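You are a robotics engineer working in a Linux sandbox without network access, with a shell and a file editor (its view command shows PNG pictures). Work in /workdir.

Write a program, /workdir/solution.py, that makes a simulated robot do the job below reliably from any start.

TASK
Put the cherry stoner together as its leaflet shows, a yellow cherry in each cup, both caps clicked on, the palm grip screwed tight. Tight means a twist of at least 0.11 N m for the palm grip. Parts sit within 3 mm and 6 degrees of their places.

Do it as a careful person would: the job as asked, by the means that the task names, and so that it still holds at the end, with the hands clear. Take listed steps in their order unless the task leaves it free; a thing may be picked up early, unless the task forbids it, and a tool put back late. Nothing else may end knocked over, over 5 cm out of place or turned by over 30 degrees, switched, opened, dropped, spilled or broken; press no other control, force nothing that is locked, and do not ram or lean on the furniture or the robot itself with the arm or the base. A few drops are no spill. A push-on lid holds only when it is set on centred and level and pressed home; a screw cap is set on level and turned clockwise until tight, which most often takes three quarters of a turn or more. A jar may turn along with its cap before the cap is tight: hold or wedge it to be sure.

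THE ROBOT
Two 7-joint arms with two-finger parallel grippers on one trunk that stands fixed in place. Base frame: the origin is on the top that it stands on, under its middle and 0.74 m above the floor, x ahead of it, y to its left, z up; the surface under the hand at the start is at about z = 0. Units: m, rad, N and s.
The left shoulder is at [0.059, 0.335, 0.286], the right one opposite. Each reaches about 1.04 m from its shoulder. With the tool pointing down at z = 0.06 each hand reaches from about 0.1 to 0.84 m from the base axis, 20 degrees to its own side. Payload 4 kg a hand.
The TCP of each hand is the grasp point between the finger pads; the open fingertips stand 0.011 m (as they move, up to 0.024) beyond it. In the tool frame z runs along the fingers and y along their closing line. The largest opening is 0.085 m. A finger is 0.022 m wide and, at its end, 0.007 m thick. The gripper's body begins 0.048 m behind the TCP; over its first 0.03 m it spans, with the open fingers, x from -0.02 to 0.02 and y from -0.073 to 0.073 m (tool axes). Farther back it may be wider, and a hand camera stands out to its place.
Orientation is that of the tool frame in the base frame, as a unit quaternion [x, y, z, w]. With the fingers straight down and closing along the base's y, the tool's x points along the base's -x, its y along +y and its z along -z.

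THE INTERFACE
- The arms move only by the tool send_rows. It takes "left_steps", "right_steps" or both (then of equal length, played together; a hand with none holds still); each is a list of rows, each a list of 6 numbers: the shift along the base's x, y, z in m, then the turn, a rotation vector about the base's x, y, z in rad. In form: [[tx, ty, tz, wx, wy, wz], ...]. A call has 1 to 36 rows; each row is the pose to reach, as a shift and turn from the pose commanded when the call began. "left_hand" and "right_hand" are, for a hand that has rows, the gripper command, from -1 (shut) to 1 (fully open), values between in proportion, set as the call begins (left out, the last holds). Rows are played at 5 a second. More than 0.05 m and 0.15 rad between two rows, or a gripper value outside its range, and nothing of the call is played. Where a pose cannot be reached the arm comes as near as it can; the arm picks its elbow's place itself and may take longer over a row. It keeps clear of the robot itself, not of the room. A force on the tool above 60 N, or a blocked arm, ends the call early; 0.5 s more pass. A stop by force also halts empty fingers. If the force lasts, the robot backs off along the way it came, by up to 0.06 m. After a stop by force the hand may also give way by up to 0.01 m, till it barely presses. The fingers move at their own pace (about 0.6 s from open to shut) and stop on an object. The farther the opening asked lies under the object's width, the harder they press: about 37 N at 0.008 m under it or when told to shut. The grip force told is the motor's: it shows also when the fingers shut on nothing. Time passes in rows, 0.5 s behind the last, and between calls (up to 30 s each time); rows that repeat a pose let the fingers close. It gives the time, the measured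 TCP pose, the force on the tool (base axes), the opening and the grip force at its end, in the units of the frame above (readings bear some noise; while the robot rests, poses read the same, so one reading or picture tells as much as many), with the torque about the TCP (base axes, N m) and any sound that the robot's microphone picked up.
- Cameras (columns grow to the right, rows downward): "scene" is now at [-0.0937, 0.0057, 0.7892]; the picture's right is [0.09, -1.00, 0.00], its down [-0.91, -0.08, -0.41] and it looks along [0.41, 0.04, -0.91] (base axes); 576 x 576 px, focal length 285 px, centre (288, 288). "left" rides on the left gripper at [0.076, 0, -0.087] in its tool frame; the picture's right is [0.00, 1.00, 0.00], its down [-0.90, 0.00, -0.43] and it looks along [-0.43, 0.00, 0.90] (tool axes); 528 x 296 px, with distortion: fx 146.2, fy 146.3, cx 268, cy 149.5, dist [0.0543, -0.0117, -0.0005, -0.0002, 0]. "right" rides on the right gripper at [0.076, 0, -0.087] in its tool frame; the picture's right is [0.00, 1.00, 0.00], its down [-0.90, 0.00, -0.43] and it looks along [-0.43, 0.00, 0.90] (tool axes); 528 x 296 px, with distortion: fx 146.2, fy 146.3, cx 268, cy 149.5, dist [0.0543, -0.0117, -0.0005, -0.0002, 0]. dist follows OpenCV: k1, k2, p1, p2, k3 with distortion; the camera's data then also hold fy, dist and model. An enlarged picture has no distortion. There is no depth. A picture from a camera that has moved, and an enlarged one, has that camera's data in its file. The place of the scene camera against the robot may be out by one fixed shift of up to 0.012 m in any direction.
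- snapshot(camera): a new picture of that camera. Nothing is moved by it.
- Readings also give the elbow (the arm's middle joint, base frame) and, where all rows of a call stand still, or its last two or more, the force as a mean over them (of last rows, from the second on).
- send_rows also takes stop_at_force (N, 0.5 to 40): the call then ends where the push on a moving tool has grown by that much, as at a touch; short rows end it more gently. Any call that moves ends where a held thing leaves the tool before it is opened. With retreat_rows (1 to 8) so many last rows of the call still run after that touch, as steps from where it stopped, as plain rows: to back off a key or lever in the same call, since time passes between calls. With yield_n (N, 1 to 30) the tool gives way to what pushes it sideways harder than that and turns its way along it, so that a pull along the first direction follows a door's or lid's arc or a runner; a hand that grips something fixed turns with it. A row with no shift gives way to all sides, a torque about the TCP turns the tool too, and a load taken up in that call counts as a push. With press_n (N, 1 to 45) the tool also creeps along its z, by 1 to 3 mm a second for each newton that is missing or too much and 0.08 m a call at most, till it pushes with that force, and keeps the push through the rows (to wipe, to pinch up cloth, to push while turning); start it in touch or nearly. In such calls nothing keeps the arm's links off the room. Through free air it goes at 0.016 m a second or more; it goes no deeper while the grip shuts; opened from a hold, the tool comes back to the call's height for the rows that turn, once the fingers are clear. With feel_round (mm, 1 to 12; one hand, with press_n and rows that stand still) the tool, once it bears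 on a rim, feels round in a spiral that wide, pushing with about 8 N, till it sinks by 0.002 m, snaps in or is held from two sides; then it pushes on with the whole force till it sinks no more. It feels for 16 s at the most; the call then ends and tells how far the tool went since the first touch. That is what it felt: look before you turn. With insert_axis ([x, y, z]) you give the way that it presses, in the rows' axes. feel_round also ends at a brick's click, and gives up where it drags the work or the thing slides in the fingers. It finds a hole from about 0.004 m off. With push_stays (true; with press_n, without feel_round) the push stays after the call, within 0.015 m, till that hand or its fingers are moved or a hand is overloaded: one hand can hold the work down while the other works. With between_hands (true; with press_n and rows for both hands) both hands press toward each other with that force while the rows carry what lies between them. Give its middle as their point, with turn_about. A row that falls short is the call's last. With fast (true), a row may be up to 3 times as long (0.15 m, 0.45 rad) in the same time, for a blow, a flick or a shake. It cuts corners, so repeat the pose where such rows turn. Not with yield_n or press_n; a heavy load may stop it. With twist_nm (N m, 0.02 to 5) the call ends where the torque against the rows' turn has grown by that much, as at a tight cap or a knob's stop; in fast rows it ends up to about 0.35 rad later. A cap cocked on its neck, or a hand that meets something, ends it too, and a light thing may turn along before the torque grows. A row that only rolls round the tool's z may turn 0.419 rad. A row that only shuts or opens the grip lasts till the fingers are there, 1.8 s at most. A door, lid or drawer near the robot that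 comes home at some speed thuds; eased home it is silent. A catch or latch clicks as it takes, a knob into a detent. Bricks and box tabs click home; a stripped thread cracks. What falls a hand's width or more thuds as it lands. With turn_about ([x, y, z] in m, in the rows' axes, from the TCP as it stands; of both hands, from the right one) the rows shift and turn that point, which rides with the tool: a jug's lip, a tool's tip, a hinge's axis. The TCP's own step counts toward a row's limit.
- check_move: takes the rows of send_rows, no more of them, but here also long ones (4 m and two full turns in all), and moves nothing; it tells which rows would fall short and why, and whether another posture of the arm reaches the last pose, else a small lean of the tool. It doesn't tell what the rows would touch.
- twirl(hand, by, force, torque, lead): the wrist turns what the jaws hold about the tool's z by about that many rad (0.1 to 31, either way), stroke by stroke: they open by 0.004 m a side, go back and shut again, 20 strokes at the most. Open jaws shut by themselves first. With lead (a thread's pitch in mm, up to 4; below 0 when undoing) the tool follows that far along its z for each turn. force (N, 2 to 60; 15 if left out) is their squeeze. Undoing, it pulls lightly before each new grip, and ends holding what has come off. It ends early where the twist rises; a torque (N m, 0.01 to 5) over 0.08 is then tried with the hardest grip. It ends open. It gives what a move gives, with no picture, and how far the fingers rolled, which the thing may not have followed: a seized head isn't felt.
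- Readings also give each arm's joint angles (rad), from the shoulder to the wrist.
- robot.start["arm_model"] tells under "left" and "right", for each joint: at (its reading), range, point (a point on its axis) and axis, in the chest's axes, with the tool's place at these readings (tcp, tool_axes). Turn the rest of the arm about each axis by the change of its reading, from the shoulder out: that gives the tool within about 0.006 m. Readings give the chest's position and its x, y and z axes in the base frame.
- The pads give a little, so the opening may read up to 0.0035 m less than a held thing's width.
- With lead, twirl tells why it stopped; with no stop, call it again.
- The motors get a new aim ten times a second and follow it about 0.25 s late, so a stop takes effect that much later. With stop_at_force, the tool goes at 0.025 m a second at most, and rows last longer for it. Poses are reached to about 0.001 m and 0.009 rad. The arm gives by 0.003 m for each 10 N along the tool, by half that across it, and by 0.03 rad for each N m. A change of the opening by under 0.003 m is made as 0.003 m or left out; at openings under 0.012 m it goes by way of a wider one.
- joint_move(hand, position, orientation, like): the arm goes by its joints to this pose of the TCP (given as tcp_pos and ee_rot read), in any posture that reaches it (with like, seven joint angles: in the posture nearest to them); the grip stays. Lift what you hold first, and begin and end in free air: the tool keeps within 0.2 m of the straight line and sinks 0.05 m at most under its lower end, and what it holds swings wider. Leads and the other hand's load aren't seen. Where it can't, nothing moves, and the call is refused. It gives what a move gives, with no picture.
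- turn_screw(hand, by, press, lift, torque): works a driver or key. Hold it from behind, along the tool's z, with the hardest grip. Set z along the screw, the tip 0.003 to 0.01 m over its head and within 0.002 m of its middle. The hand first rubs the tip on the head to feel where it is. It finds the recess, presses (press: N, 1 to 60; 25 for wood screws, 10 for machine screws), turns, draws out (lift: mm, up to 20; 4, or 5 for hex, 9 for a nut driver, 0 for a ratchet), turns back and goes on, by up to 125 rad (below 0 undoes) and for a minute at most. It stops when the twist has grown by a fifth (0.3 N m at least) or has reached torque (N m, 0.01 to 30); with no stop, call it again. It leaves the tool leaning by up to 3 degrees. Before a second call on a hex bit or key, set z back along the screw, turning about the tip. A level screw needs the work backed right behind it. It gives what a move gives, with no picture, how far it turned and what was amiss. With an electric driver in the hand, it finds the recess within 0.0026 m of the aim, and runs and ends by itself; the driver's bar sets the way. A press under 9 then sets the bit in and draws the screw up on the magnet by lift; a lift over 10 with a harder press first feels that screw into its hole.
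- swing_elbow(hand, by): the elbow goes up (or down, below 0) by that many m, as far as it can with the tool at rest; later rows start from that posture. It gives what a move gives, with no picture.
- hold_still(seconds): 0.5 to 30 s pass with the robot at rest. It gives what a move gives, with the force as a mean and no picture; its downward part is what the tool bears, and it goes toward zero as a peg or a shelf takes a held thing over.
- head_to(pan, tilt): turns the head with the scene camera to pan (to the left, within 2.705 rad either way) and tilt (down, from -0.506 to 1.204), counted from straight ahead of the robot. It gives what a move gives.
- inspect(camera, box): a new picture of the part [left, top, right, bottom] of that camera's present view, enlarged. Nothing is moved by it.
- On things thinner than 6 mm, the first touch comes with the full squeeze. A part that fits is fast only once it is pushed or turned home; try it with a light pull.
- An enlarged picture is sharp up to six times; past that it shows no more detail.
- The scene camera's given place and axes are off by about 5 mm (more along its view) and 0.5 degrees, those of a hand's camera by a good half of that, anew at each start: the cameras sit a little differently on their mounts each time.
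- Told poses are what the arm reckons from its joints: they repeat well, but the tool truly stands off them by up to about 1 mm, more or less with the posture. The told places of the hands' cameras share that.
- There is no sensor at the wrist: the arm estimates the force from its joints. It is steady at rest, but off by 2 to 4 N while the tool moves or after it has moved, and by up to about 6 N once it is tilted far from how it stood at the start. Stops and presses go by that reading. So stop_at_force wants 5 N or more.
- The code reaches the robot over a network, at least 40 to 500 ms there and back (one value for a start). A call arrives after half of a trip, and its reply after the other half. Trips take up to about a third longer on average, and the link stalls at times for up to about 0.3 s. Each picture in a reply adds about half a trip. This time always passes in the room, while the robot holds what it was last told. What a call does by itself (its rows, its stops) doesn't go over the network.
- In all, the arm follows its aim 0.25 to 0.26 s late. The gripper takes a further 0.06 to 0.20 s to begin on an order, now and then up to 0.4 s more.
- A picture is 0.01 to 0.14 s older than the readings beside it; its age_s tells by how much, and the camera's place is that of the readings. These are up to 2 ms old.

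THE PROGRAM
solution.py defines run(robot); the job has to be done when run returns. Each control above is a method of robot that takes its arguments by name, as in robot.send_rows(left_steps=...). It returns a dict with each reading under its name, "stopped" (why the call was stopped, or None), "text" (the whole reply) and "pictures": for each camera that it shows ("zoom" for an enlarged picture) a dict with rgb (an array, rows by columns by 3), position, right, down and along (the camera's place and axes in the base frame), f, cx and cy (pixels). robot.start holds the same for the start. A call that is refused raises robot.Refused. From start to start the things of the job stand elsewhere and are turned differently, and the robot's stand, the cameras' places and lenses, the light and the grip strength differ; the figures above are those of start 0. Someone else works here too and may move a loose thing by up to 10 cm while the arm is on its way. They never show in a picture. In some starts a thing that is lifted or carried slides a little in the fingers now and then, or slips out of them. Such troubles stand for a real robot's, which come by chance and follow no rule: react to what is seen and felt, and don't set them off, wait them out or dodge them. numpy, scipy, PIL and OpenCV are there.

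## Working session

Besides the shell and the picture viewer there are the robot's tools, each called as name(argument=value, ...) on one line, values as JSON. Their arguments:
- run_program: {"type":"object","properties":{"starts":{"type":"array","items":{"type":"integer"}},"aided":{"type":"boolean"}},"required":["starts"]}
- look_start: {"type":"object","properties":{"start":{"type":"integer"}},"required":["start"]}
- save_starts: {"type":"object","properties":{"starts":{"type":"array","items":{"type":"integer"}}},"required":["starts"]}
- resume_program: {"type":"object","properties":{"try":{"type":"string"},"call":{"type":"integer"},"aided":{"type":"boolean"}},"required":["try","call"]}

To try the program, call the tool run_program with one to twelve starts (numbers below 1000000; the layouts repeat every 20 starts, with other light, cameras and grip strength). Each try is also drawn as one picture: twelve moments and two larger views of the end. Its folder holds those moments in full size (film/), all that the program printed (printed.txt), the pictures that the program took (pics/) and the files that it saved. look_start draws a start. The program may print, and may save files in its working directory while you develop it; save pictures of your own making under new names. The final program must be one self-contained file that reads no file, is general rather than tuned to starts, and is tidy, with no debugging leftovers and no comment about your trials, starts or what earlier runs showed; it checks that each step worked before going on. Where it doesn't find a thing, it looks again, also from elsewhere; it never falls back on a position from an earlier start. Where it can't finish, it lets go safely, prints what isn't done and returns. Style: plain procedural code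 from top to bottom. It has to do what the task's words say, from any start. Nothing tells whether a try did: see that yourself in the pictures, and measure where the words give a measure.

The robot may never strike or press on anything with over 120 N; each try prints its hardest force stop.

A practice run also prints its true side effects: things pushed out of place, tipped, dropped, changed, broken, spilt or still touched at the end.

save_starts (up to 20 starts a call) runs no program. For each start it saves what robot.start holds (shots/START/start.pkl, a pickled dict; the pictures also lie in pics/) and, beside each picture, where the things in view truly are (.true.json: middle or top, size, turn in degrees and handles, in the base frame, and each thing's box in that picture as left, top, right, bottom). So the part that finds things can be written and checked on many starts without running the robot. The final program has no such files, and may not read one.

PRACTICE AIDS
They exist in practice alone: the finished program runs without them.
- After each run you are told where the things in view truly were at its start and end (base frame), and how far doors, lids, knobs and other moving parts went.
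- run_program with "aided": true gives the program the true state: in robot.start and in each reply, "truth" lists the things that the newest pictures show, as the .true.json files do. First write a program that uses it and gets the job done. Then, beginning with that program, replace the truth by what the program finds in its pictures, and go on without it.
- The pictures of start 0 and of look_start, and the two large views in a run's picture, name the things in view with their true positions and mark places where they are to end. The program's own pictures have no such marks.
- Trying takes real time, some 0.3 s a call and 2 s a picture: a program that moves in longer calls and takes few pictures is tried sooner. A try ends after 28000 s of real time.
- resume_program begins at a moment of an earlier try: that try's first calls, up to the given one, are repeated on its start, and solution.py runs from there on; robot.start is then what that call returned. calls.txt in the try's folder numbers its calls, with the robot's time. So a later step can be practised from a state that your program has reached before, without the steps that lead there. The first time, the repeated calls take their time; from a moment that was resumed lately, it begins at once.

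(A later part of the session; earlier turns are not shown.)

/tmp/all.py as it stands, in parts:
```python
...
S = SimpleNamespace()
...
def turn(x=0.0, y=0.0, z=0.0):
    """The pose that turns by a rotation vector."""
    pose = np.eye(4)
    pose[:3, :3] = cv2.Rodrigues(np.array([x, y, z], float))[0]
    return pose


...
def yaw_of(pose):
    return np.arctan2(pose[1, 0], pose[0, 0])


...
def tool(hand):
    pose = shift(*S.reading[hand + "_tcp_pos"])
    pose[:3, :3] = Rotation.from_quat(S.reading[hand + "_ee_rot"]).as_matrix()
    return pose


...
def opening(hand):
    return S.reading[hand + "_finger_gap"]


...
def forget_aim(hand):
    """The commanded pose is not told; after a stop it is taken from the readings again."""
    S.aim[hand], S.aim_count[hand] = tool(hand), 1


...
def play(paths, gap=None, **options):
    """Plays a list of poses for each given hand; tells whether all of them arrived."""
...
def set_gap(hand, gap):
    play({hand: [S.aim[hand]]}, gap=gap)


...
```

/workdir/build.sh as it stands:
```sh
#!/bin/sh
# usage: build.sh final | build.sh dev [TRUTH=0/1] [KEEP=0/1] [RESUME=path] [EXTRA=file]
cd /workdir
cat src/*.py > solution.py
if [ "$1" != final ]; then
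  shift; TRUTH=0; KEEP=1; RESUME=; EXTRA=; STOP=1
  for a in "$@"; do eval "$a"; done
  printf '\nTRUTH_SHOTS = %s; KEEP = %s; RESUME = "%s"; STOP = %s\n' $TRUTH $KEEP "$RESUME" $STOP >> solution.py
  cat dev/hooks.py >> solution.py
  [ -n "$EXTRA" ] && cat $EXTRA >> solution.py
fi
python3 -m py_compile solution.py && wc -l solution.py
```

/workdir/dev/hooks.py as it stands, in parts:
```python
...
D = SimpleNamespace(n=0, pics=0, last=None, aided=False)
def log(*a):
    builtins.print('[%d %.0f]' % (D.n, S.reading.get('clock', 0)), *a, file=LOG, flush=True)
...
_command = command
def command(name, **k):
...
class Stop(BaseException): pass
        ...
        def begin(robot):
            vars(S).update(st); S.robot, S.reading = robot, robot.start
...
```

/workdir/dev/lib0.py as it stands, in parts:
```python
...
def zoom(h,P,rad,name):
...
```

```bash
cd /workdir && awk '/WORK bar/{f=1} f' runs/014_start7/log.txt | sed 's/ pics to / /; s/, /,/g' | grep -v "confirm base" | cut -c1-420 | awk '/WORK cap \[115/{s=1} /WORK palm/{s=0} !s'; cat runs/014_start7/printed.txt
```

```text
[384 382] WORK bar [0.0,0.0,80.0]
[384 382]  plan bar 0.0s ('left','cost 0.36',(0,0,0),'gap',42.0,'from',[496.9,11.4,9.0],'to',[357.6,-19.5,80.0])
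[385 386]    rows left 14 hand=-0.01 -> [358.2,-19.6,211.8] gap 42.2 F [0.3,0.7,-0.9]  
[389 388]    rows left 8 hand=-0.01 -> [497.7,11.4,130.3] gap 42.2 F [-0.5,0.8,-1.1]  
[392 388]   confirm bar match 0.91 moved [0.0,0.4,0.0] turned [0.0,-0.0,0.0] (2 #148) TRUE-belief [0.0,-0.7,1.0] tilt 0 dyaw 0.5
[393 392]    rows left 3 stop=8.0 -> [497.0,12.3,59.5] gap 42.2 F [-0.9,0.2,-0.5]  
[396 392]   confirm bar match 0.95 moved [-0.1,0.0,0.0] turned [-0.0,0.0,0.0] (2 #150) TRUE-belief [0.1,-0.8,1.0] tilt 0 dyaw 0.5
[397 395]    rows left 1 hand=-1.0 -> [497.0,12.0,60.4] gap 24.1 F [-1.7,0.3,0.1]  
[398 398]    rows left 2 stop=15 -> [497.1,11.5,130.8] gap 24.1 F [-0.1,1.0,-2.6]  
[399 400]    rows left 8  -> [357.9,-19.0,182.4] gap 24.1 F [0.9,0.4,-4.0]  
[403 400]   load bar match 0.83 moved [0.3,-0.2,0.9] turned [-0.0,-0.0,-0.1] (3 #153) TRUE-belief [-0.2,0.2,0.3] tilt 0 dyaw 0.4
[407 403]    rows left 2 stop=8.0 -> [357.5,-18.8,162.1] gap 24.1 F [1.2,0.5,-2.5]  
[411 403]   load bar match 0.86 moved [-0.5,-0.2,0.5] turned [0.0,-0.0,0.0] (3 #158) TRUE-belief [0.8,0.2,0.0] tilt 0 dyaw 0.4
[415 404]    rows left 1 stop=8.0 -> [357.4,-18.8,160.5] gap 24.1 F [1.5,0.8,-2.9]  
[416 406]    rows left 1 stop=8.0 -> [357.3,-19.1,147.7] gap 24.1 F [0.9,0.6,-3.2]  
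[420 406]   load bar match 0.86 moved [0.3,0.1,0.0] turned [0.0,-0.0,0.1] (3 #163) TRUE-belief [0.7,-0.7,0.4] tilt 0 dyaw -0.2
[421 408]    rows left 1 stop=8.0 -> [357.3,-19.4,130.2] gap 24.1 F [0.4,0.0,-2.0]  
[422 409]    rows left 1 hand=-0.22 -> [357.3,-19.3,130.2] gap 33.3 F [0.1,0.1,-0.8]  
[423 412]    rows left 2 stop=8.0 -> [357.1,-19.4,200.6] gap 33.3 F [-0.3,1.0,-1.6]  
[427 412]   sits_right True bar match 0.69 moved [-0.2,1.5,-0.1] turned [-0.5,1.3,0.1] (3 #166) TRUE-belief [-0.4,-0.4,-0.0] tilt 0 dyaw 0.0
[427 412] WORK cap [-115.0,0.0,123.0]
[427 412]  plan cap 0.0s ('right','cost 0.10',(0,0,0),'gap',36.0,'from',[501.2,-208.1,-0.0],'to',[357.4,-134.6,123.0])
[428 418]    rows left 22 hand=1.0 -> [445.0,600.1,329.7] gap 85.1 F [-0.2,0.7,-0.8]  
[429 423]    rows right 18 hand=-0.15 -> [500.5,-208.5,99.3] gap 36.3 F [1.0,-1.7,1.6] sw -0.17 
[431 423]   confirm cap match 0.65 moved [0.1,-1.3,-0.0] turned [0.0,-0.0,0.0] (1 #167) TRUE-belief [-0.3,1.3,0.0] tilt 0 dyaw -55.0
[432 427]    rows right 3 stop=8.0 -> [501.8,-209.1,30.1] gap 36.3 F [0.8,-1.8,0.9] sw -0.16 
[434 427]   confirm cap match 0.69 moved [0.1,-0.0,-0.0] turned [0.0,-0.0,-0.0] (1 #168) TRUE-belief [-0.4,1.3,0.0] tilt 0 dyaw -55.0
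[435 428]    rows right 1 hand=-1.0 -> [501.6,-209.1,29.9] gap 17.5 F [0.8,-1.8,1.0] sw -0.16 
[436 432]    rows right 2 stop=15 -> [501.0,-209.2,100.1] gap 17.5 F [0.2,-1.0,-1.0] sw -0.19 
[437 434]    rows right 10  -> [357.6,-135.0,203.0] gap 17.5 F [0.9,-1.6,0.1]  
[440 434]   load cap match 0.66 moved [-0.9,-0.0,-0.8] turned [0.0,1.5,-0.0] (2 #170) TRUE-belief [0.2,0.1,1.6] tilt 1 dyaw -11.0
[444 437]    rows right 2 stop=8.0 -> [357.0,-135.3,172.7] gap 17.5 F [0.6,-1.9,0.5]  
[447 437]   load cap match 0.68 moved [0.2,-0.1,-0.3] turned [-0.0,1.1,0.0] (2 #174) TRUE-belief [0.1,0.3,2.2] tilt 2 dyaw -10.9
[451 439]    rows right 1 stop=8.0 -> [357.3,-135.3,171.7] gap 17.5 F [1.0,-1.5,0.9]  
[452 440]    rows right 1 stop=25 -> [357.8,-135.9,153.0] gap 17.5 F [1.0,-1.6,6.5]  
[453 442]    rows right 1 hand=-0.36 -> [357.7,-135.9,153.2] gap 26.7 F [1.6,-1.3,1.2]  
[454 445]    rows right 2 stop=8.0 -> [354.4,-135.7,221.1] gap 26.7 F [1.4,-1.7,-0.9]  
[457 445]   sits_right True cap match 0.79 moved [-0.2,-0.9,-0.9] turned [-0.0,0.0,0.0] (2 #178) TRUE-belief [0.2,-0.3,1.0] tilt 0 dyaw 78.0
[488 486] WORK palm grip [0.0,0.0,122.0]
[488 486]  plan palm grip 0.0s ('left','cost 0.42',(0,0,0),'gap',58.0,'from',[215.5,-197.1,0.0],'to',[357.6,-19.6,122.0])
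[489 490]    rows left 12 hand=0.36 -> [215.0,-197.1,107.6] gap 58.4 F [-0.4,1.2,-1.3]  
[491 490]   confirm palm grip match 0.83 moved [0.7,0.8,0.0] turned [-0.0,0.0,0.0] (1 #191) TRUE-belief [-0.2,-0.7,-0.0] tilt 0 dyaw -33.0
[492 493]    rows left 3 stop=8.0 -> [216.6,-196.2,37.3] gap 58.4 F [0.5,-0.3,-0.6]  
[494 493]   confirm palm grip match 0.78 moved [-0.4,0.2,0.0] turned [-0.0,0.0,-0.0] (1 #192) TRUE-belief [0.2,-0.9,-0.0] tilt 0 dyaw -33.0
[495 495]    rows left 1 hand=-1.0 -> [216.3,-196.4,38.0] gap 39.9 F [0.8,-0.1,-0.8]  
[496 498]    rows left 2 stop=15 -> [216.3,-196.4,108.0] gap 39.9 F [1.1,1.1,-1.6]  
[497 501]    rows left 10  -> [357.9,-19.3,210.4] gap 39.9 F [-1.5,0.4,-0.3]  
[500 501]   load palm grip match 0.73 moved [-1.3,0.3,0.8] turned [0.0,1.3,-0.0] (2 #194) TRUE-belief [-0.5,-1.0,-1.3] tilt 1 dyaw -63.2
[504 504]    rows left 2 stop=8.0 -> [358.9,-19.0,177.0] gap 39.9 F [-1.1,1.6,-2.2]  
[507 504]   load palm grip match 0.69 moved [-0.0,0.2,-0.8] turned [0.0,1.0,0.0] (2 #198) TRUE-belief [0.3,-0.6,-0.0] tilt 2 dyaw -62.8
[511 506]    rows left 1 stop=8.0 -> [358.5,-18.8,177.3] gap 39.9 F [-0.5,1.5,-2.1]  
[512 507]    rows left 1 stop=5 -> [358.2,-19.9,164.4] gap 39.9 F [-1.5,0.9,-0.7]  {'stopped': 'stopped in r..: the force on the tool changed ','stopped in row 1 (left hand)': 'the force on the tool changed by as much as was asked; the commanded pose now li'}
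[513 573]     twirl {'hand': 'left','by': 20,'torque': 0.16,'lead': 1.0} {'fingers rolled': 17.104,'strokes': 6}
[514 574]    rows left 1 hand=0.15 -> [356.3,-20.1,162.0] gap 49.2 F [0.6,0.7,-1.4] sw 0.80 
[515 578]    rows left 2 stop=8.0 -> [354.7,-19.5,232.7] gap 49.2 F [-0.5,0.7,-1.5] sw 0.88 
[518 578]   sits_right True palm grip match 0.72 moved [-0.1,-0.6,1.6] turned [-0.0,-0.0,0.0] (2 #202) TRUE-belief [0.3,-1.1,1.0] tilt 0 dyaw -53.8
[519 579]    rows left 3 hand=1.0 -> [354.4,-19.5,320.2] gap 85.1 F [0.4,0.7,-1.3] sw 0.95 
[519 579]    rows right 3 hand=1.0 -> [444.9,-600.2,328.8] gap 85.1 F [0.9,-0.9,0.3]  
[520 585]    rows left 26 hand=1.0 -> [444.2,600.5,330.0] gap 85.1 F [1.3,0.2,-1.6]  
[520 585]    rows right 26 hand=1.0 -> [444.8,-600.0,330.2] gap 85.1 F [1.2,-0.8,0.2]  
[520 585] END cpu 11 pics 202
```

```bash
cd /workdir && grep -n -B2 -A2 twirl runs/014_start7/calls.txt | cut -c1-300; ls runs/014_start7 | grep -v fit | tr '\n' ' '; awk '/WORK cap \[115/{s=1} /WORK palm/{s=0} s' runs/014_start7/log.txt | grep -E "rows|sits" | tail -5 | cut -c1-200; python3 - <<'EOF'
from PIL import Image
im=Image.open('/workdir/runs/014_start7/film.png'); w,h=im.size
import glob
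fs=sorted(glob.glob('/workdir/runs/014_start7/pics/*zoom.png'))
ims=[Image.open(f) for f in fs[-30:]]
pick=[ims[i] for i in (-2,-1,-6,-5,-14,-13)]
M=Image.new('RGB',(528*3,600))
for k,i in enumerate(pick): M.paste(i.resize((528,296) if i.width>i.height else (296,296)),(k//2*528,k%2*300))
M.save('/tmp/a.png')
EOF
```

```text
511-511 505.6 s send_rows
512-512 507.1 s send_rows
513:513 573.1 s twirl
514-514 574.1 s send_rows
515-515 577.5 s send_rows
calls.txt film film.png log.txt pics printed.txt solution.py state0048.pkl state0088.pkl state0135.pkl state0166.pkl state0195.pkl state0224.pkl state0253.pkl state0283.pkl state0314.pkl state0350.pkl state0384.pkl state0427.pkl state0457.pkl state0488.pkl [482 479]    rows left 1 stop=8.0 -> [357.7, 95.2, 172.7] gap 17.2 F [0.7, 0.0, -0.9]  
[483 480]    rows left 1 stop=25 -> [357.7, 95.3, 153.5] gap 17.2 F [-0.8, 1.4, 4.1]  
[484 482]    rows left 1 hand=-0.36 -> [357.7, 95.4, 153.6] gap 27.7 F [-0.2, 0.3, -0.2]  
[485 486]    rows left 2 stop=8.0 -> [354.9, 95.2, 221.5] gap 27.7 F [-0.7, -0.9, -2.1]  
[488 486]   sits_right True cap match 0.86 moved [0.3, 1.2, -1.1] turned [-0.0, 0.0, 0.0] (2 pics to #190) TRUE-belief [0.1, 0.6, 1.0] tilt 0 dyaw -14.8
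```

View /tmp/a.png

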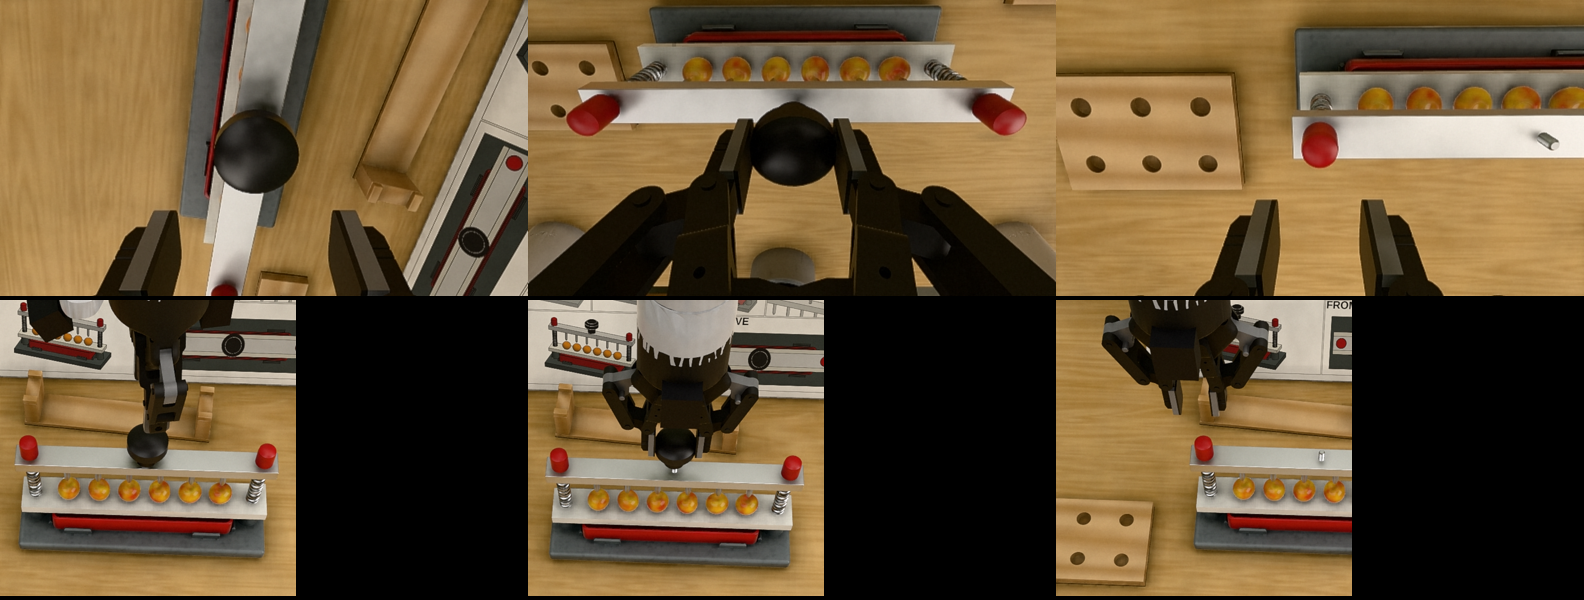

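```bash
cd /workdir && cat > dev/x1.py <<'EOF'
def tr(cam='left'):
    T = _command('snapshot', camera=cam)['truth']; D.n += 1
    return [(t['name'][:5], t['centre'][2], t['foot_top_z'], t['yaw'], t['tilt']) for t in T if t['name'] in ('palm grip', 'punch bar')]
def st(h='left'):
    r = S.reading
    return 'z %.1f yaw %.0f gap %.1f F %s T %s grip %.0f' % (1000 * tool(h)[2, 3], np.degrees(yaw_of(tool(h))), 1000 * opening(h), np.round(r[h + '_contact_force'], 1).tolist(), np.round(r[h + '_wrist_torque'], 3).tolist(), r[h + '_grip_force'])
def experiment(robot):
    begin(robot); h = 'left'; forget_aim(h)
    log(st(), tr())
    for k in range(7):
        r = command('twirl', hand=h, by=3, torque=0.16, lead=1.0); forget_aim(h)
        log(st(), tr(), r['text'][:250].replace('\n', ' | ') if k in (0, 5, 6) else '')
    set_gap(h, 0); log(st())
    for k in range(5):
        play({h: [S.aim[h] @ turn(z=0.03)] * 3}); log(st(), tr())
    set_gap(h, 0.05)
EOF
./build.sh dev RESUME=/workdir/runs/014_start7/state0488.pkl EXTRA=dev/x1.py; sed -n 464,466p runs/014_start7/calls.txt
```

```text
1484 solution.py
464 463.6 s inspect
465 463.7 s snapshot
466 464.9 s send_rows
```

resume_program(try="014_start7", call=512, aided=true)

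```text
start 7: the program ran to its end; ended at 662 s after 27 calls; force stops 0; side effects: none; picture: runs/015_start7/film.png
truly, at the start (base frame, m): stone tray middle [0.479, 0.259, 0.012], turned 90.0 degrees; cup plate middle [0.253, -0.02, 0.005], turned -90.0 degrees; yellow cherry middle [0.413, 0.204, 0.012], turned -179.0 degrees; yellow cherry middle [0.286, 0.055, 0.012], turned 4.0 degrees; yellow cherry middle [0.193, -0.054, 0.012], turned 171.0 degrees; yellow cherry middle [0.143, 0.09, 0.012], turned 125.0 degrees; yellow cherry middle [0.29, 0.35, 0.012], turned 160.0 degrees; yellow cherry middle [0.177, -0.009, 0.012], turned -131.0 degrees; return spring middle [0.174, -0.275, 0.028], turned -155.0 degrees; return spring middle [0.214, -0.336, 0.028], turned 169.0 degrees; punch bar middle [0.497, 0.011, 0.037], turned -94.0 degrees; post cap middle [0.501, -0.208, 0.01], turned 125.0 degrees; post cap middle [0.281, -0.264, 0.01], turned -104.0 degrees; palm grip middle [0.216, -0.197, 0.017], turned -33.0 degrees; cherry stoner leaflet middle [0.647, -0.02, 0.133], turned -90.0 degrees; stoner base middle [0.358, -0.02, 0.068], turned -90.0 degrees
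truly, at the end (base frame, m): stone tray middle [0.357, -0.02, 0.029], turned 90.0 degrees; cup plate middle [0.358, -0.021, 0.049], turned -90.0 degrees; yellow cherry middle [0.358, -0.101, 0.063], turned -72.0 degrees; yellow cherry middle [0.358, -0.069, 0.063], turned -72.0 degrees; yellow cherry middle [0.358, -0.005, 0.063], turned -37.0 degrees; yellow cherry middle [0.358, 0.027, 0.063], turned 17.0 degrees; yellow cherry middle [0.358, 0.059, 0.063], turned 148.0 degrees; yellow cherry middle [0.358, -0.037, 0.063], turned -177.0 degrees; return spring middle [0.358, -0.136, 0.082], turned -125.0 degrees; return spring middle [0.358, 0.096, 0.082], turned 110.0 degrees; punch bar middle [0.358, -0.02, 0.107], turned -90.0 degrees; post cap middle [0.358, -0.136, 0.134], turned 168.0 degrees; post cap middle [0.358, 0.096, 0.134], turned 76.0 degrees; palm grip middle [0.358, -0.02, 0.14], turned 167.0 degrees; stoner base middle [0.358, -0.02, 0.068], turned -90.0 degrees; punch bar holder middle [0.497, 0.011, 0.023], turned -94.0 degrees
```

```bash
cd /workdir; cat $(ls -d runs/* | tail -1)/log.txt | cut -c1-480 | sed 's/ pics to / /; s/, /,/g' | head -60
```

```text
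[489 507] z 164.4 yaw -0 gap 39.9 F [-1.5,0.9,-0.7] T [-0.16,-0.16,0.07] grip 24 [('punch',0.107,[0.08,0.134],-90.0,1),('palm ',0.143,[0.126,0.161],-63.0,1)]
[490 516]     twirl {'hand': 'left','by': 3,'torque': 0.16,'lead': 1.0} {'fingers rolled': 3.002,'strokes': 2}
[491 516] z 164.0 yaw -172 gap 58.4 F [0.3,0.7,-1.8] T [-0.06,0.21,0.17] grip 0 [('punch',0.107,[0.08,0.134],-90.0,0),('palm ',0.143,[0.126,0.16],124.0,0)] clock: 516.5 | left_tcp_pos: [0.3563,-0.0184,0.164] | left_ee_rot: [-0.068,0.997,-0.001,0.02] | left_contact_force: [0.3,0.7,-1.8] | left_mean force: [-0.59,-0.21,-1.62] | left_wrist_torque: [-0.06,0.21,0.17] | left_finger_gap: 0.0584 | left_grip_force:
[492 535]     twirl {'hand': 'left','by': 3,'torque': 0.16,'lead': 1.0} {'fingers rolled': 3.002,'strokes': 3}
[493 535] z 164.2 yaw 136 gap 58.7 F [-1.1,0.3,-0.4] T [0.09,-0.08,0.16] grip 0 [('punch',0.107,[0.08,0.134],-90.0,0),('palm ',0.142,[0.125,0.159],-47.0,0)] 
[494 560]     twirl {'hand': 'left','by': 3,'torque': 0.16,'lead': 1.0} {'fingers rolled': 3.002,'strokes': 3}
[495 560] z 164.5 yaw 144 gap 58.7 F [0.0,0.2,-1.5] T [0.16,-0.05,0.12] grip 0 [('punch',0.107,[0.08,0.134],-90.0,0),('palm ',0.142,[0.125,0.159],142.0,0)] 
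[496 585]     twirl {'hand': 'left','by': 3,'torque': 0.16,'lead': 1.0} {'fingers rolled': 3.002,'strokes': 3}
[497 585] z 165.6 yaw 152 gap 58.7 F [0.1,0.6,-2.1] T [0.07,0.09,0.04] grip 0 [('punch',0.107,[0.08,0.134],-90.0,0),('palm ',0.141,[0.124,0.158],-30.0,0)] 
[498 610]     twirl {'hand': 'left','by': 3,'torque': 0.16,'lead': 1.0} {'fingers rolled': 3.002,'strokes': 3}
[499 610] z 166.6 yaw 160 gap 58.7 F [0.7,0.4,-1.8] T [0.08,0.14,0.31] grip 0 [('punch',0.107,[0.08,0.134],-90.0,0),('palm ',0.141,[0.124,0.158],158.0,0)] 
[500 628]     twirl {'hand': 'left','by': 3,'torque': 0.16,'lead': 1.0} {'fingers rolled': 3.002,'strokes': 2}
[501 628] z 166.8 yaw 108 gap 58.7 F [-0.5,0.1,-0.4] T [0.12,-0.01,0.17] grip 0 [('punch',0.107,[0.08,0.134],-90.0,0),('palm ',0.14,[0.123,0.157],-13.0,0)] clock: 627.8 | left_tcp_pos: [0.3551,-0.0182,0.1668] | left_ee_rot: [0.59,0.807,-0.001,0.017] | left_contact_force: [-0.5,0.1,-0.4] | left_mean force: [-0.47,0.15,-0.41] | left_wrist_torque: [0.12,-0.01,0.17] | left_finger_gap: 0.0587 | left_grip_force:
[502 653]     twirl {'hand': 'left','by': 3,'torque': 0.16,'lead': 1.0} {'fingers rolled': 3.002,'strokes': 3}
[503 653] z 167.9 yaw 115 gap 58.7 F [0.6,-0.2,-1.5] T [0.13,0.27,0.05] grip 0 [('punch',0.107,[0.08,0.134],-90.0,0),('palm ',0.14,[0.123,0.157],175.0,0)] clock: 652.8 | left_tcp_pos: [0.3563,-0.0191,0.1679] | left_ee_rot: [0.536,0.844,-0.004,0.017] | left_contact_force: [0.6,-0.2,-1.5] | left_mean force: [0.65,-0.18,-1.46] | left_wrist_torque: [0.13,0.27,0.05] | left_finger_gap: 0.0587 | left_grip_force:
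[504 654]    rows left 1 hand=-1.0 -> [356.4,-18.9,168.1] gap 39.9 F [0.8,-0.3,-1.7] sw 0.74 
[504 654] z 168.1 yaw 115 gap 39.9 F [0.8,-0.3,-1.7] T [0.18,0.23,0.04] grip 23
[505 656]    rows left 3  -> [356.5,-18.9,168.1] gap 39.9 F [0.7,-0.5,-2.2] sw 0.74 
[506 656] z 168.1 yaw 114 gap 39.9 F [0.7,-0.5,-2.2] T [0.23,0.15,0.11] grip 24 [('punch',0.107,[0.08,0.134],-90.0,1),('palm ',0.14,[0.123,0.157],173.0,1)]
[507 657]    rows left 3  -> [356.6,-18.8,168.1] gap 39.9 F [0.2,-0.1,-1.1] sw 0.75 
[508 657] z 168.1 yaw 112 gap 39.9 F [0.2,-0.1,-1.1] T [0.2,0.07,0.1] grip 24 [('punch',0.107,[0.08,0.134],-90.0,1),('palm ',0.14,[0.123,0.157],172.0,1)]
[509 658]    rows left 3  -> [356.6,-18.9,168.1] gap 39.9 F [0.7,-0.7,-0.9] sw 0.75 
[510 658] z 168.1 yaw 111 gap 39.9 F [0.7,-0.7,-0.9] T [0.3,0.15,0.17] grip 24 [('punch',0.107,[0.08,0.134],-90.0,1),('palm ',0.14,[0.123,0.157],170.0,1)]
[511 660]    rows left 3  -> [356.6,-18.9,168.1] gap 39.9 F [0.6,-1.0,-1.6] sw 0.76 
[512 660] z 168.1 yaw 109 gap 39.9 F [0.6,-1.0,-1.6] T [0.32,0.25,0.14] grip 23 [('punch',0.107,[0.08,0.134],-90.0,1),('palm ',0.14,[0.123,0.157],168.0,1)]
[513 661]    rows left 3  -> [356.6,-18.9,168.0] gap 39.9 F [0.1,-0.2,-1.2] sw 0.77 
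[514 661] z 168.0 yaw 107 gap 39.9 F [0.1,-0.2,-1.2] T [0.16,0.03,0.14] grip 24 [('punch',0.107,[0.08,0.134],-90.0,1),('palm ',0.14,[0.123,0.157],167.0,1)]
[515 662]    rows left 1 hand=0.18 -> [356.5,-18.9,168.0] gap 49.5 F [0.0,-0.4,-1.3] sw 0.77 
[515 662] END cpu 1 pics 0
```

```bash
cd /workdir && cat > dev/x1.py <<'EOF'
def tr(cam='left'):
    T = _command('snapshot', camera=cam)['truth']; D.n += 1
    return [(t['name'][:5], t['foot_top_z'], t['yaw'], t['tilt']) for t in T if t['name'] in ('palm grip', 'punch bar')]
def st(h='left'):
    r = S.reading
    return 'z %.1f yaw %.1f gap %.1f Fz %s T %s' % (1000 * tool(h)[2, 3], np.degrees(yaw_of(tool(h))), 1000 * opening(h), r[h + '_contact_force'][2], np.round(r[h + '_wrist_torque'], 3).tolist())
def experiment(robot):
    begin(robot); h = 'left'; forget_aim(h)
    log(st(), tr())
    for k in range(3):
        r = command('twirl', hand=h, by=16, torque=0.16, lead=1.0); forget_aim(h)
        log(st(), tr(), r['text'][r['text'].find('head pan'):].replace('\n', ' | '))
    set_gap(h, 0); log(st())
    for k in range(14):
        play({h: [S.aim[h] @ turn(z=0.02 + 0.004 * k)] * 4}); log(st(), tr(), S.reading.get('heard'))
    set_gap(h, 0.05)
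EOF
./build.sh dev RESUME=/workdir/runs/014_start7/state0488.pkl EXTRA=dev/x1.py
```

```text
1484 solution.py
```

resume_program(try="014_start7", call=512, aided=true)

```text
start 7: the program ran to its end; ended at 661 s after 37 calls; force stops 0; side effects: none; picture: runs/016_start7/film.png
truly, at the start (base frame, m): stone tray middle [0.479, 0.259, 0.012], turned 90.0 degrees; cup plate middle [0.253, -0.02, 0.005], turned -90.0 degrees; yellow cherry middle [0.413, 0.204, 0.012], turned -179.0 degrees; yellow cherry middle [0.286, 0.055, 0.012], turned 4.0 degrees; yellow cherry middle [0.193, -0.054, 0.012], turned 171.0 degrees; yellow cherry middle [0.143, 0.09, 0.012], turned 125.0 degrees; yellow cherry middle [0.29, 0.35, 0.012], turned 160.0 degrees; yellow cherry middle [0.177, -0.009, 0.012], turned -131.0 degrees; return spring middle [0.174, -0.275, 0.028], turned -155.0 degrees; return spring middle [0.214, -0.336, 0.028], turned 169.0 degrees; punch bar middle [0.497, 0.011, 0.037], turned -94.0 degrees; post cap middle [0.501, -0.208, 0.01], turned 125.0 degrees; post cap middle [0.281, -0.264, 0.01], turned -104.0 degrees; palm grip middle [0.216, -0.197, 0.017], turned -33.0 degrees; cherry stoner leaflet middle [0.647, -0.02, 0.133], turned -90.0 degrees; stoner base middle [0.358, -0.02, 0.068], turned -90.0 degrees
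truly, at the end (base frame, m): stone tray middle [0.357, -0.02, 0.029], turned 90.0 degrees; cup plate middle [0.358, -0.021, 0.049], turned -90.0 degrees; yellow cherry middle [0.358, -0.101, 0.063], turned -72.0 degrees; yellow cherry middle [0.358, -0.069, 0.063], turned -72.0 degrees; yellow cherry middle [0.358, -0.005, 0.063], turned -37.0 degrees; yellow cherry middle [0.358, 0.027, 0.063], turned 17.0 degrees; yellow cherry middle [0.358, 0.059, 0.063], turned 147.0 degrees; yellow cherry middle [0.358, -0.037, 0.063], turned -177.0 degrees; return spring middle [0.358, -0.136, 0.082], turned -126.0 degrees; return spring middle [0.358, 0.095, 0.082], turned 110.0 degrees; punch bar middle [0.358, -0.02, 0.107], turned -90.0 degrees; post cap middle [0.358, -0.136, 0.134], turned 168.0 degrees; post cap middle [0.358, 0.096, 0.134], turned 74.0 degrees; palm grip middle [0.358, -0.02, 0.139], turned -64.0 degrees; stoner base middle [0.358, -0.02, 0.068], turned -90.0 degrees; punch bar holder middle [0.497, 0.011, 0.023], turned -94.0 degrees
```

```bash
cd /workdir; grep -v rows $(ls -d runs/* | tail -1)/log.txt | cut -c1-600 | sed 's/ pics to / /; s/, /,/g' | head -60
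```

```text
[489 507] z 164.4 yaw -0.1 gap 39.9 Fz -0.7 T [-0.16,-0.16,0.07] [('punch',[0.08,0.134],-90.0,1),('palm ',[0.126,0.161],-63.0,1)]
[490 572]     twirl {'hand': 'left','by': 16,'torque': 0.16,'lead': 1.0} {'fingers rolled': 16.005,'strokes': 6}
[491 572] z 162.2 yaw 162.4 gap 58.4 Fz -1.1 T [0.16,0.13,0.04] [('punch',[0.08,0.134],-90.0,0),('palm ',[0.124,0.158],98.0,0)] head pan,tilt: [0.047,1.178] | fingers rolled: 16.005 | strokes: 6
[492 625]     twirl {'hand': 'left','by': 16,'torque': 0.16,'lead': 1.0} {'stopped': 'the twist at the wrist rose to the torque asked for','fingers rolled': 8.901,'strokes': 5}
[493 625] z 163.1 yaw -113.3 gap 58.7 Fz -1.4 T [-0.13,0.15,0.14] [('punch',[0.08,0.134],-90.0,0),('palm ',[0.122,0.156],-59.0,0)] head pan,tilt: [0.047,1.178] | fingers rolled: 8.901 | strokes: 5 | stopped: the twist at the wrist rose to the torque asked for
[494 637]     twirl {'hand': 'left','by': 16,'torque': 0.16,'lead': 1.0} {'stopped': 'the twist at the wrist rose to the torque asked for','fingers rolled': 0.035,'strokes': 2}
[495 637] z 163.5 yaw -117.7 gap 58.7 Fz -1.2 T [0.34,0.0,0.28] [('punch',[0.08,0.134],-90.0,0),('palm ',[0.122,0.156],-62.0,0)] head pan,tilt: [0.047,1.178] | fingers rolled: 0.035 | strokes: 2 | stopped: the twist at the wrist rose to the torque asked for
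[496 639] z 163.6 yaw -117.7 gap 39.9 Fz -0.9 T [0.32,0.02,0.29]
[498 640] z 163.9 yaw -118.5 gap 39.9 Fz -0.4 T [0.25,0.07,0.37] [('punch',[0.08,0.134],-90.0,0),('palm ',[0.122,0.156],-62.0,0)] None
[500 642] z 163.8 yaw -119.8 gap 39.9 Fz -0.8 T [0.32,0.12,0.48] [('punch',[0.08,0.134],-90.0,0),('palm ',[0.122,0.156],-64.0,0)] None
[502 643] z 163.8 yaw -120.4 gap 39.9 Fz -0.8 T [0.24,0.15,0.96] [('punch',[0.08,0.134],-90.0,0),('palm ',[0.122,0.156],-64.0,0)] None
[504 645] z 163.8 yaw -122.7 gap 39.9 Fz -1.1 T [0.16,0.18,0.78] [('punch',[0.08,0.134],-90.0,1),('palm ',[0.122,0.157],-64.0,1)] None
[506 646] z 163.9 yaw -124.5 gap 39.9 Fz -0.9 T [0.11,0.16,0.69] [('punch',[0.08,0.134],-90.0,1),('palm ',[0.122,0.157],-64.0,1)] None
[508 648] z 163.9 yaw -126.8 gap 39.9 Fz -0.1 T [0.04,0.08,0.68] [('punch',[0.08,0.134],-90.0,1),('palm ',[0.122,0.157],-64.0,1)] None
[510 649] z 164.1 yaw -129.5 gap 39.9 Fz -0.2 T [0.07,0.1,0.54] [('punch',[0.08,0.134],-90.0,1),('palm ',[0.122,0.157],-64.0,1)] None
[512 651] z 164.1 yaw -132.5 gap 39.6 Fz -1.0 T [-0.01,0.07,0.53] [('punch',[0.08,0.134],-90.0,1),('palm ',[0.122,0.157],-64.0,1)] None
[514 652] z 164.2 yaw -135.6 gap 39.3 Fz -2.3 T [0.08,0.15,0.3] [('punch',[0.08,0.134],-90.0,1),('palm ',[0.122,0.157],-64.0,1)] None
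[516 654] z 164.1 yaw -138.5 gap 38.9 Fz -1.6 T [0.12,0.07,0.7] [('punch',[0.08,0.135],-90.0,2),('palm ',[0.122,0.157],-64.0,2)] None
[518 655] z 164.1 yaw -141.5 gap 39.3 Fz -2.0 T [0.2,0.04,0.9] [('punch',[0.08,0.135],-90.0,2),('palm ',[0.122,0.157],-64.0,2)] None
[520 657] z 164.1 yaw -145.3 gap 39.6 Fz -2.1 T [0.11,0.13,0.71] [('punch',[0.08,0.134],-90.0,1),('palm ',[0.122,0.157],-64.0,1)] None
[522 658] z 164.1 yaw -148.9 gap 39.9 Fz -1.3 T [0.2,0.14,0.82] [('punch',[0.08,0.135],-90.0,2),('palm ',[0.121,0.157],-64.0,2)] None
[524 660] z 164.1 yaw -153.4 gap 39.9 Fz -0.9 T [0.17,0.22,0.57] [('punch',[0.08,0.135],-90.0,2),('palm ',[0.121,0.157],-64.0,2)] None
[525 661] END cpu 1 pics 0
```

```bash
cd /workdir; ls runs/014_start7/ | grep -E "fit02[34]|fit030|fit04[34]|fit03[23]" | tr '\n' ' '; python3 dev/fv.py 014_start7 242 245 303 328 439 499
```

```text
fit0235.pkl fit0238.pkl fit0242.pkl fit0245.pkl fit0303.pkl fit0306.pkl fit0321.pkl fit0328.pkl fit0331.pkl fit0335.pkl fit0338.pkl fit0430.pkl fit0433.pkl fit0439.pkl fit0442.pkl fit0446.pkl fit0449.pkl 
```

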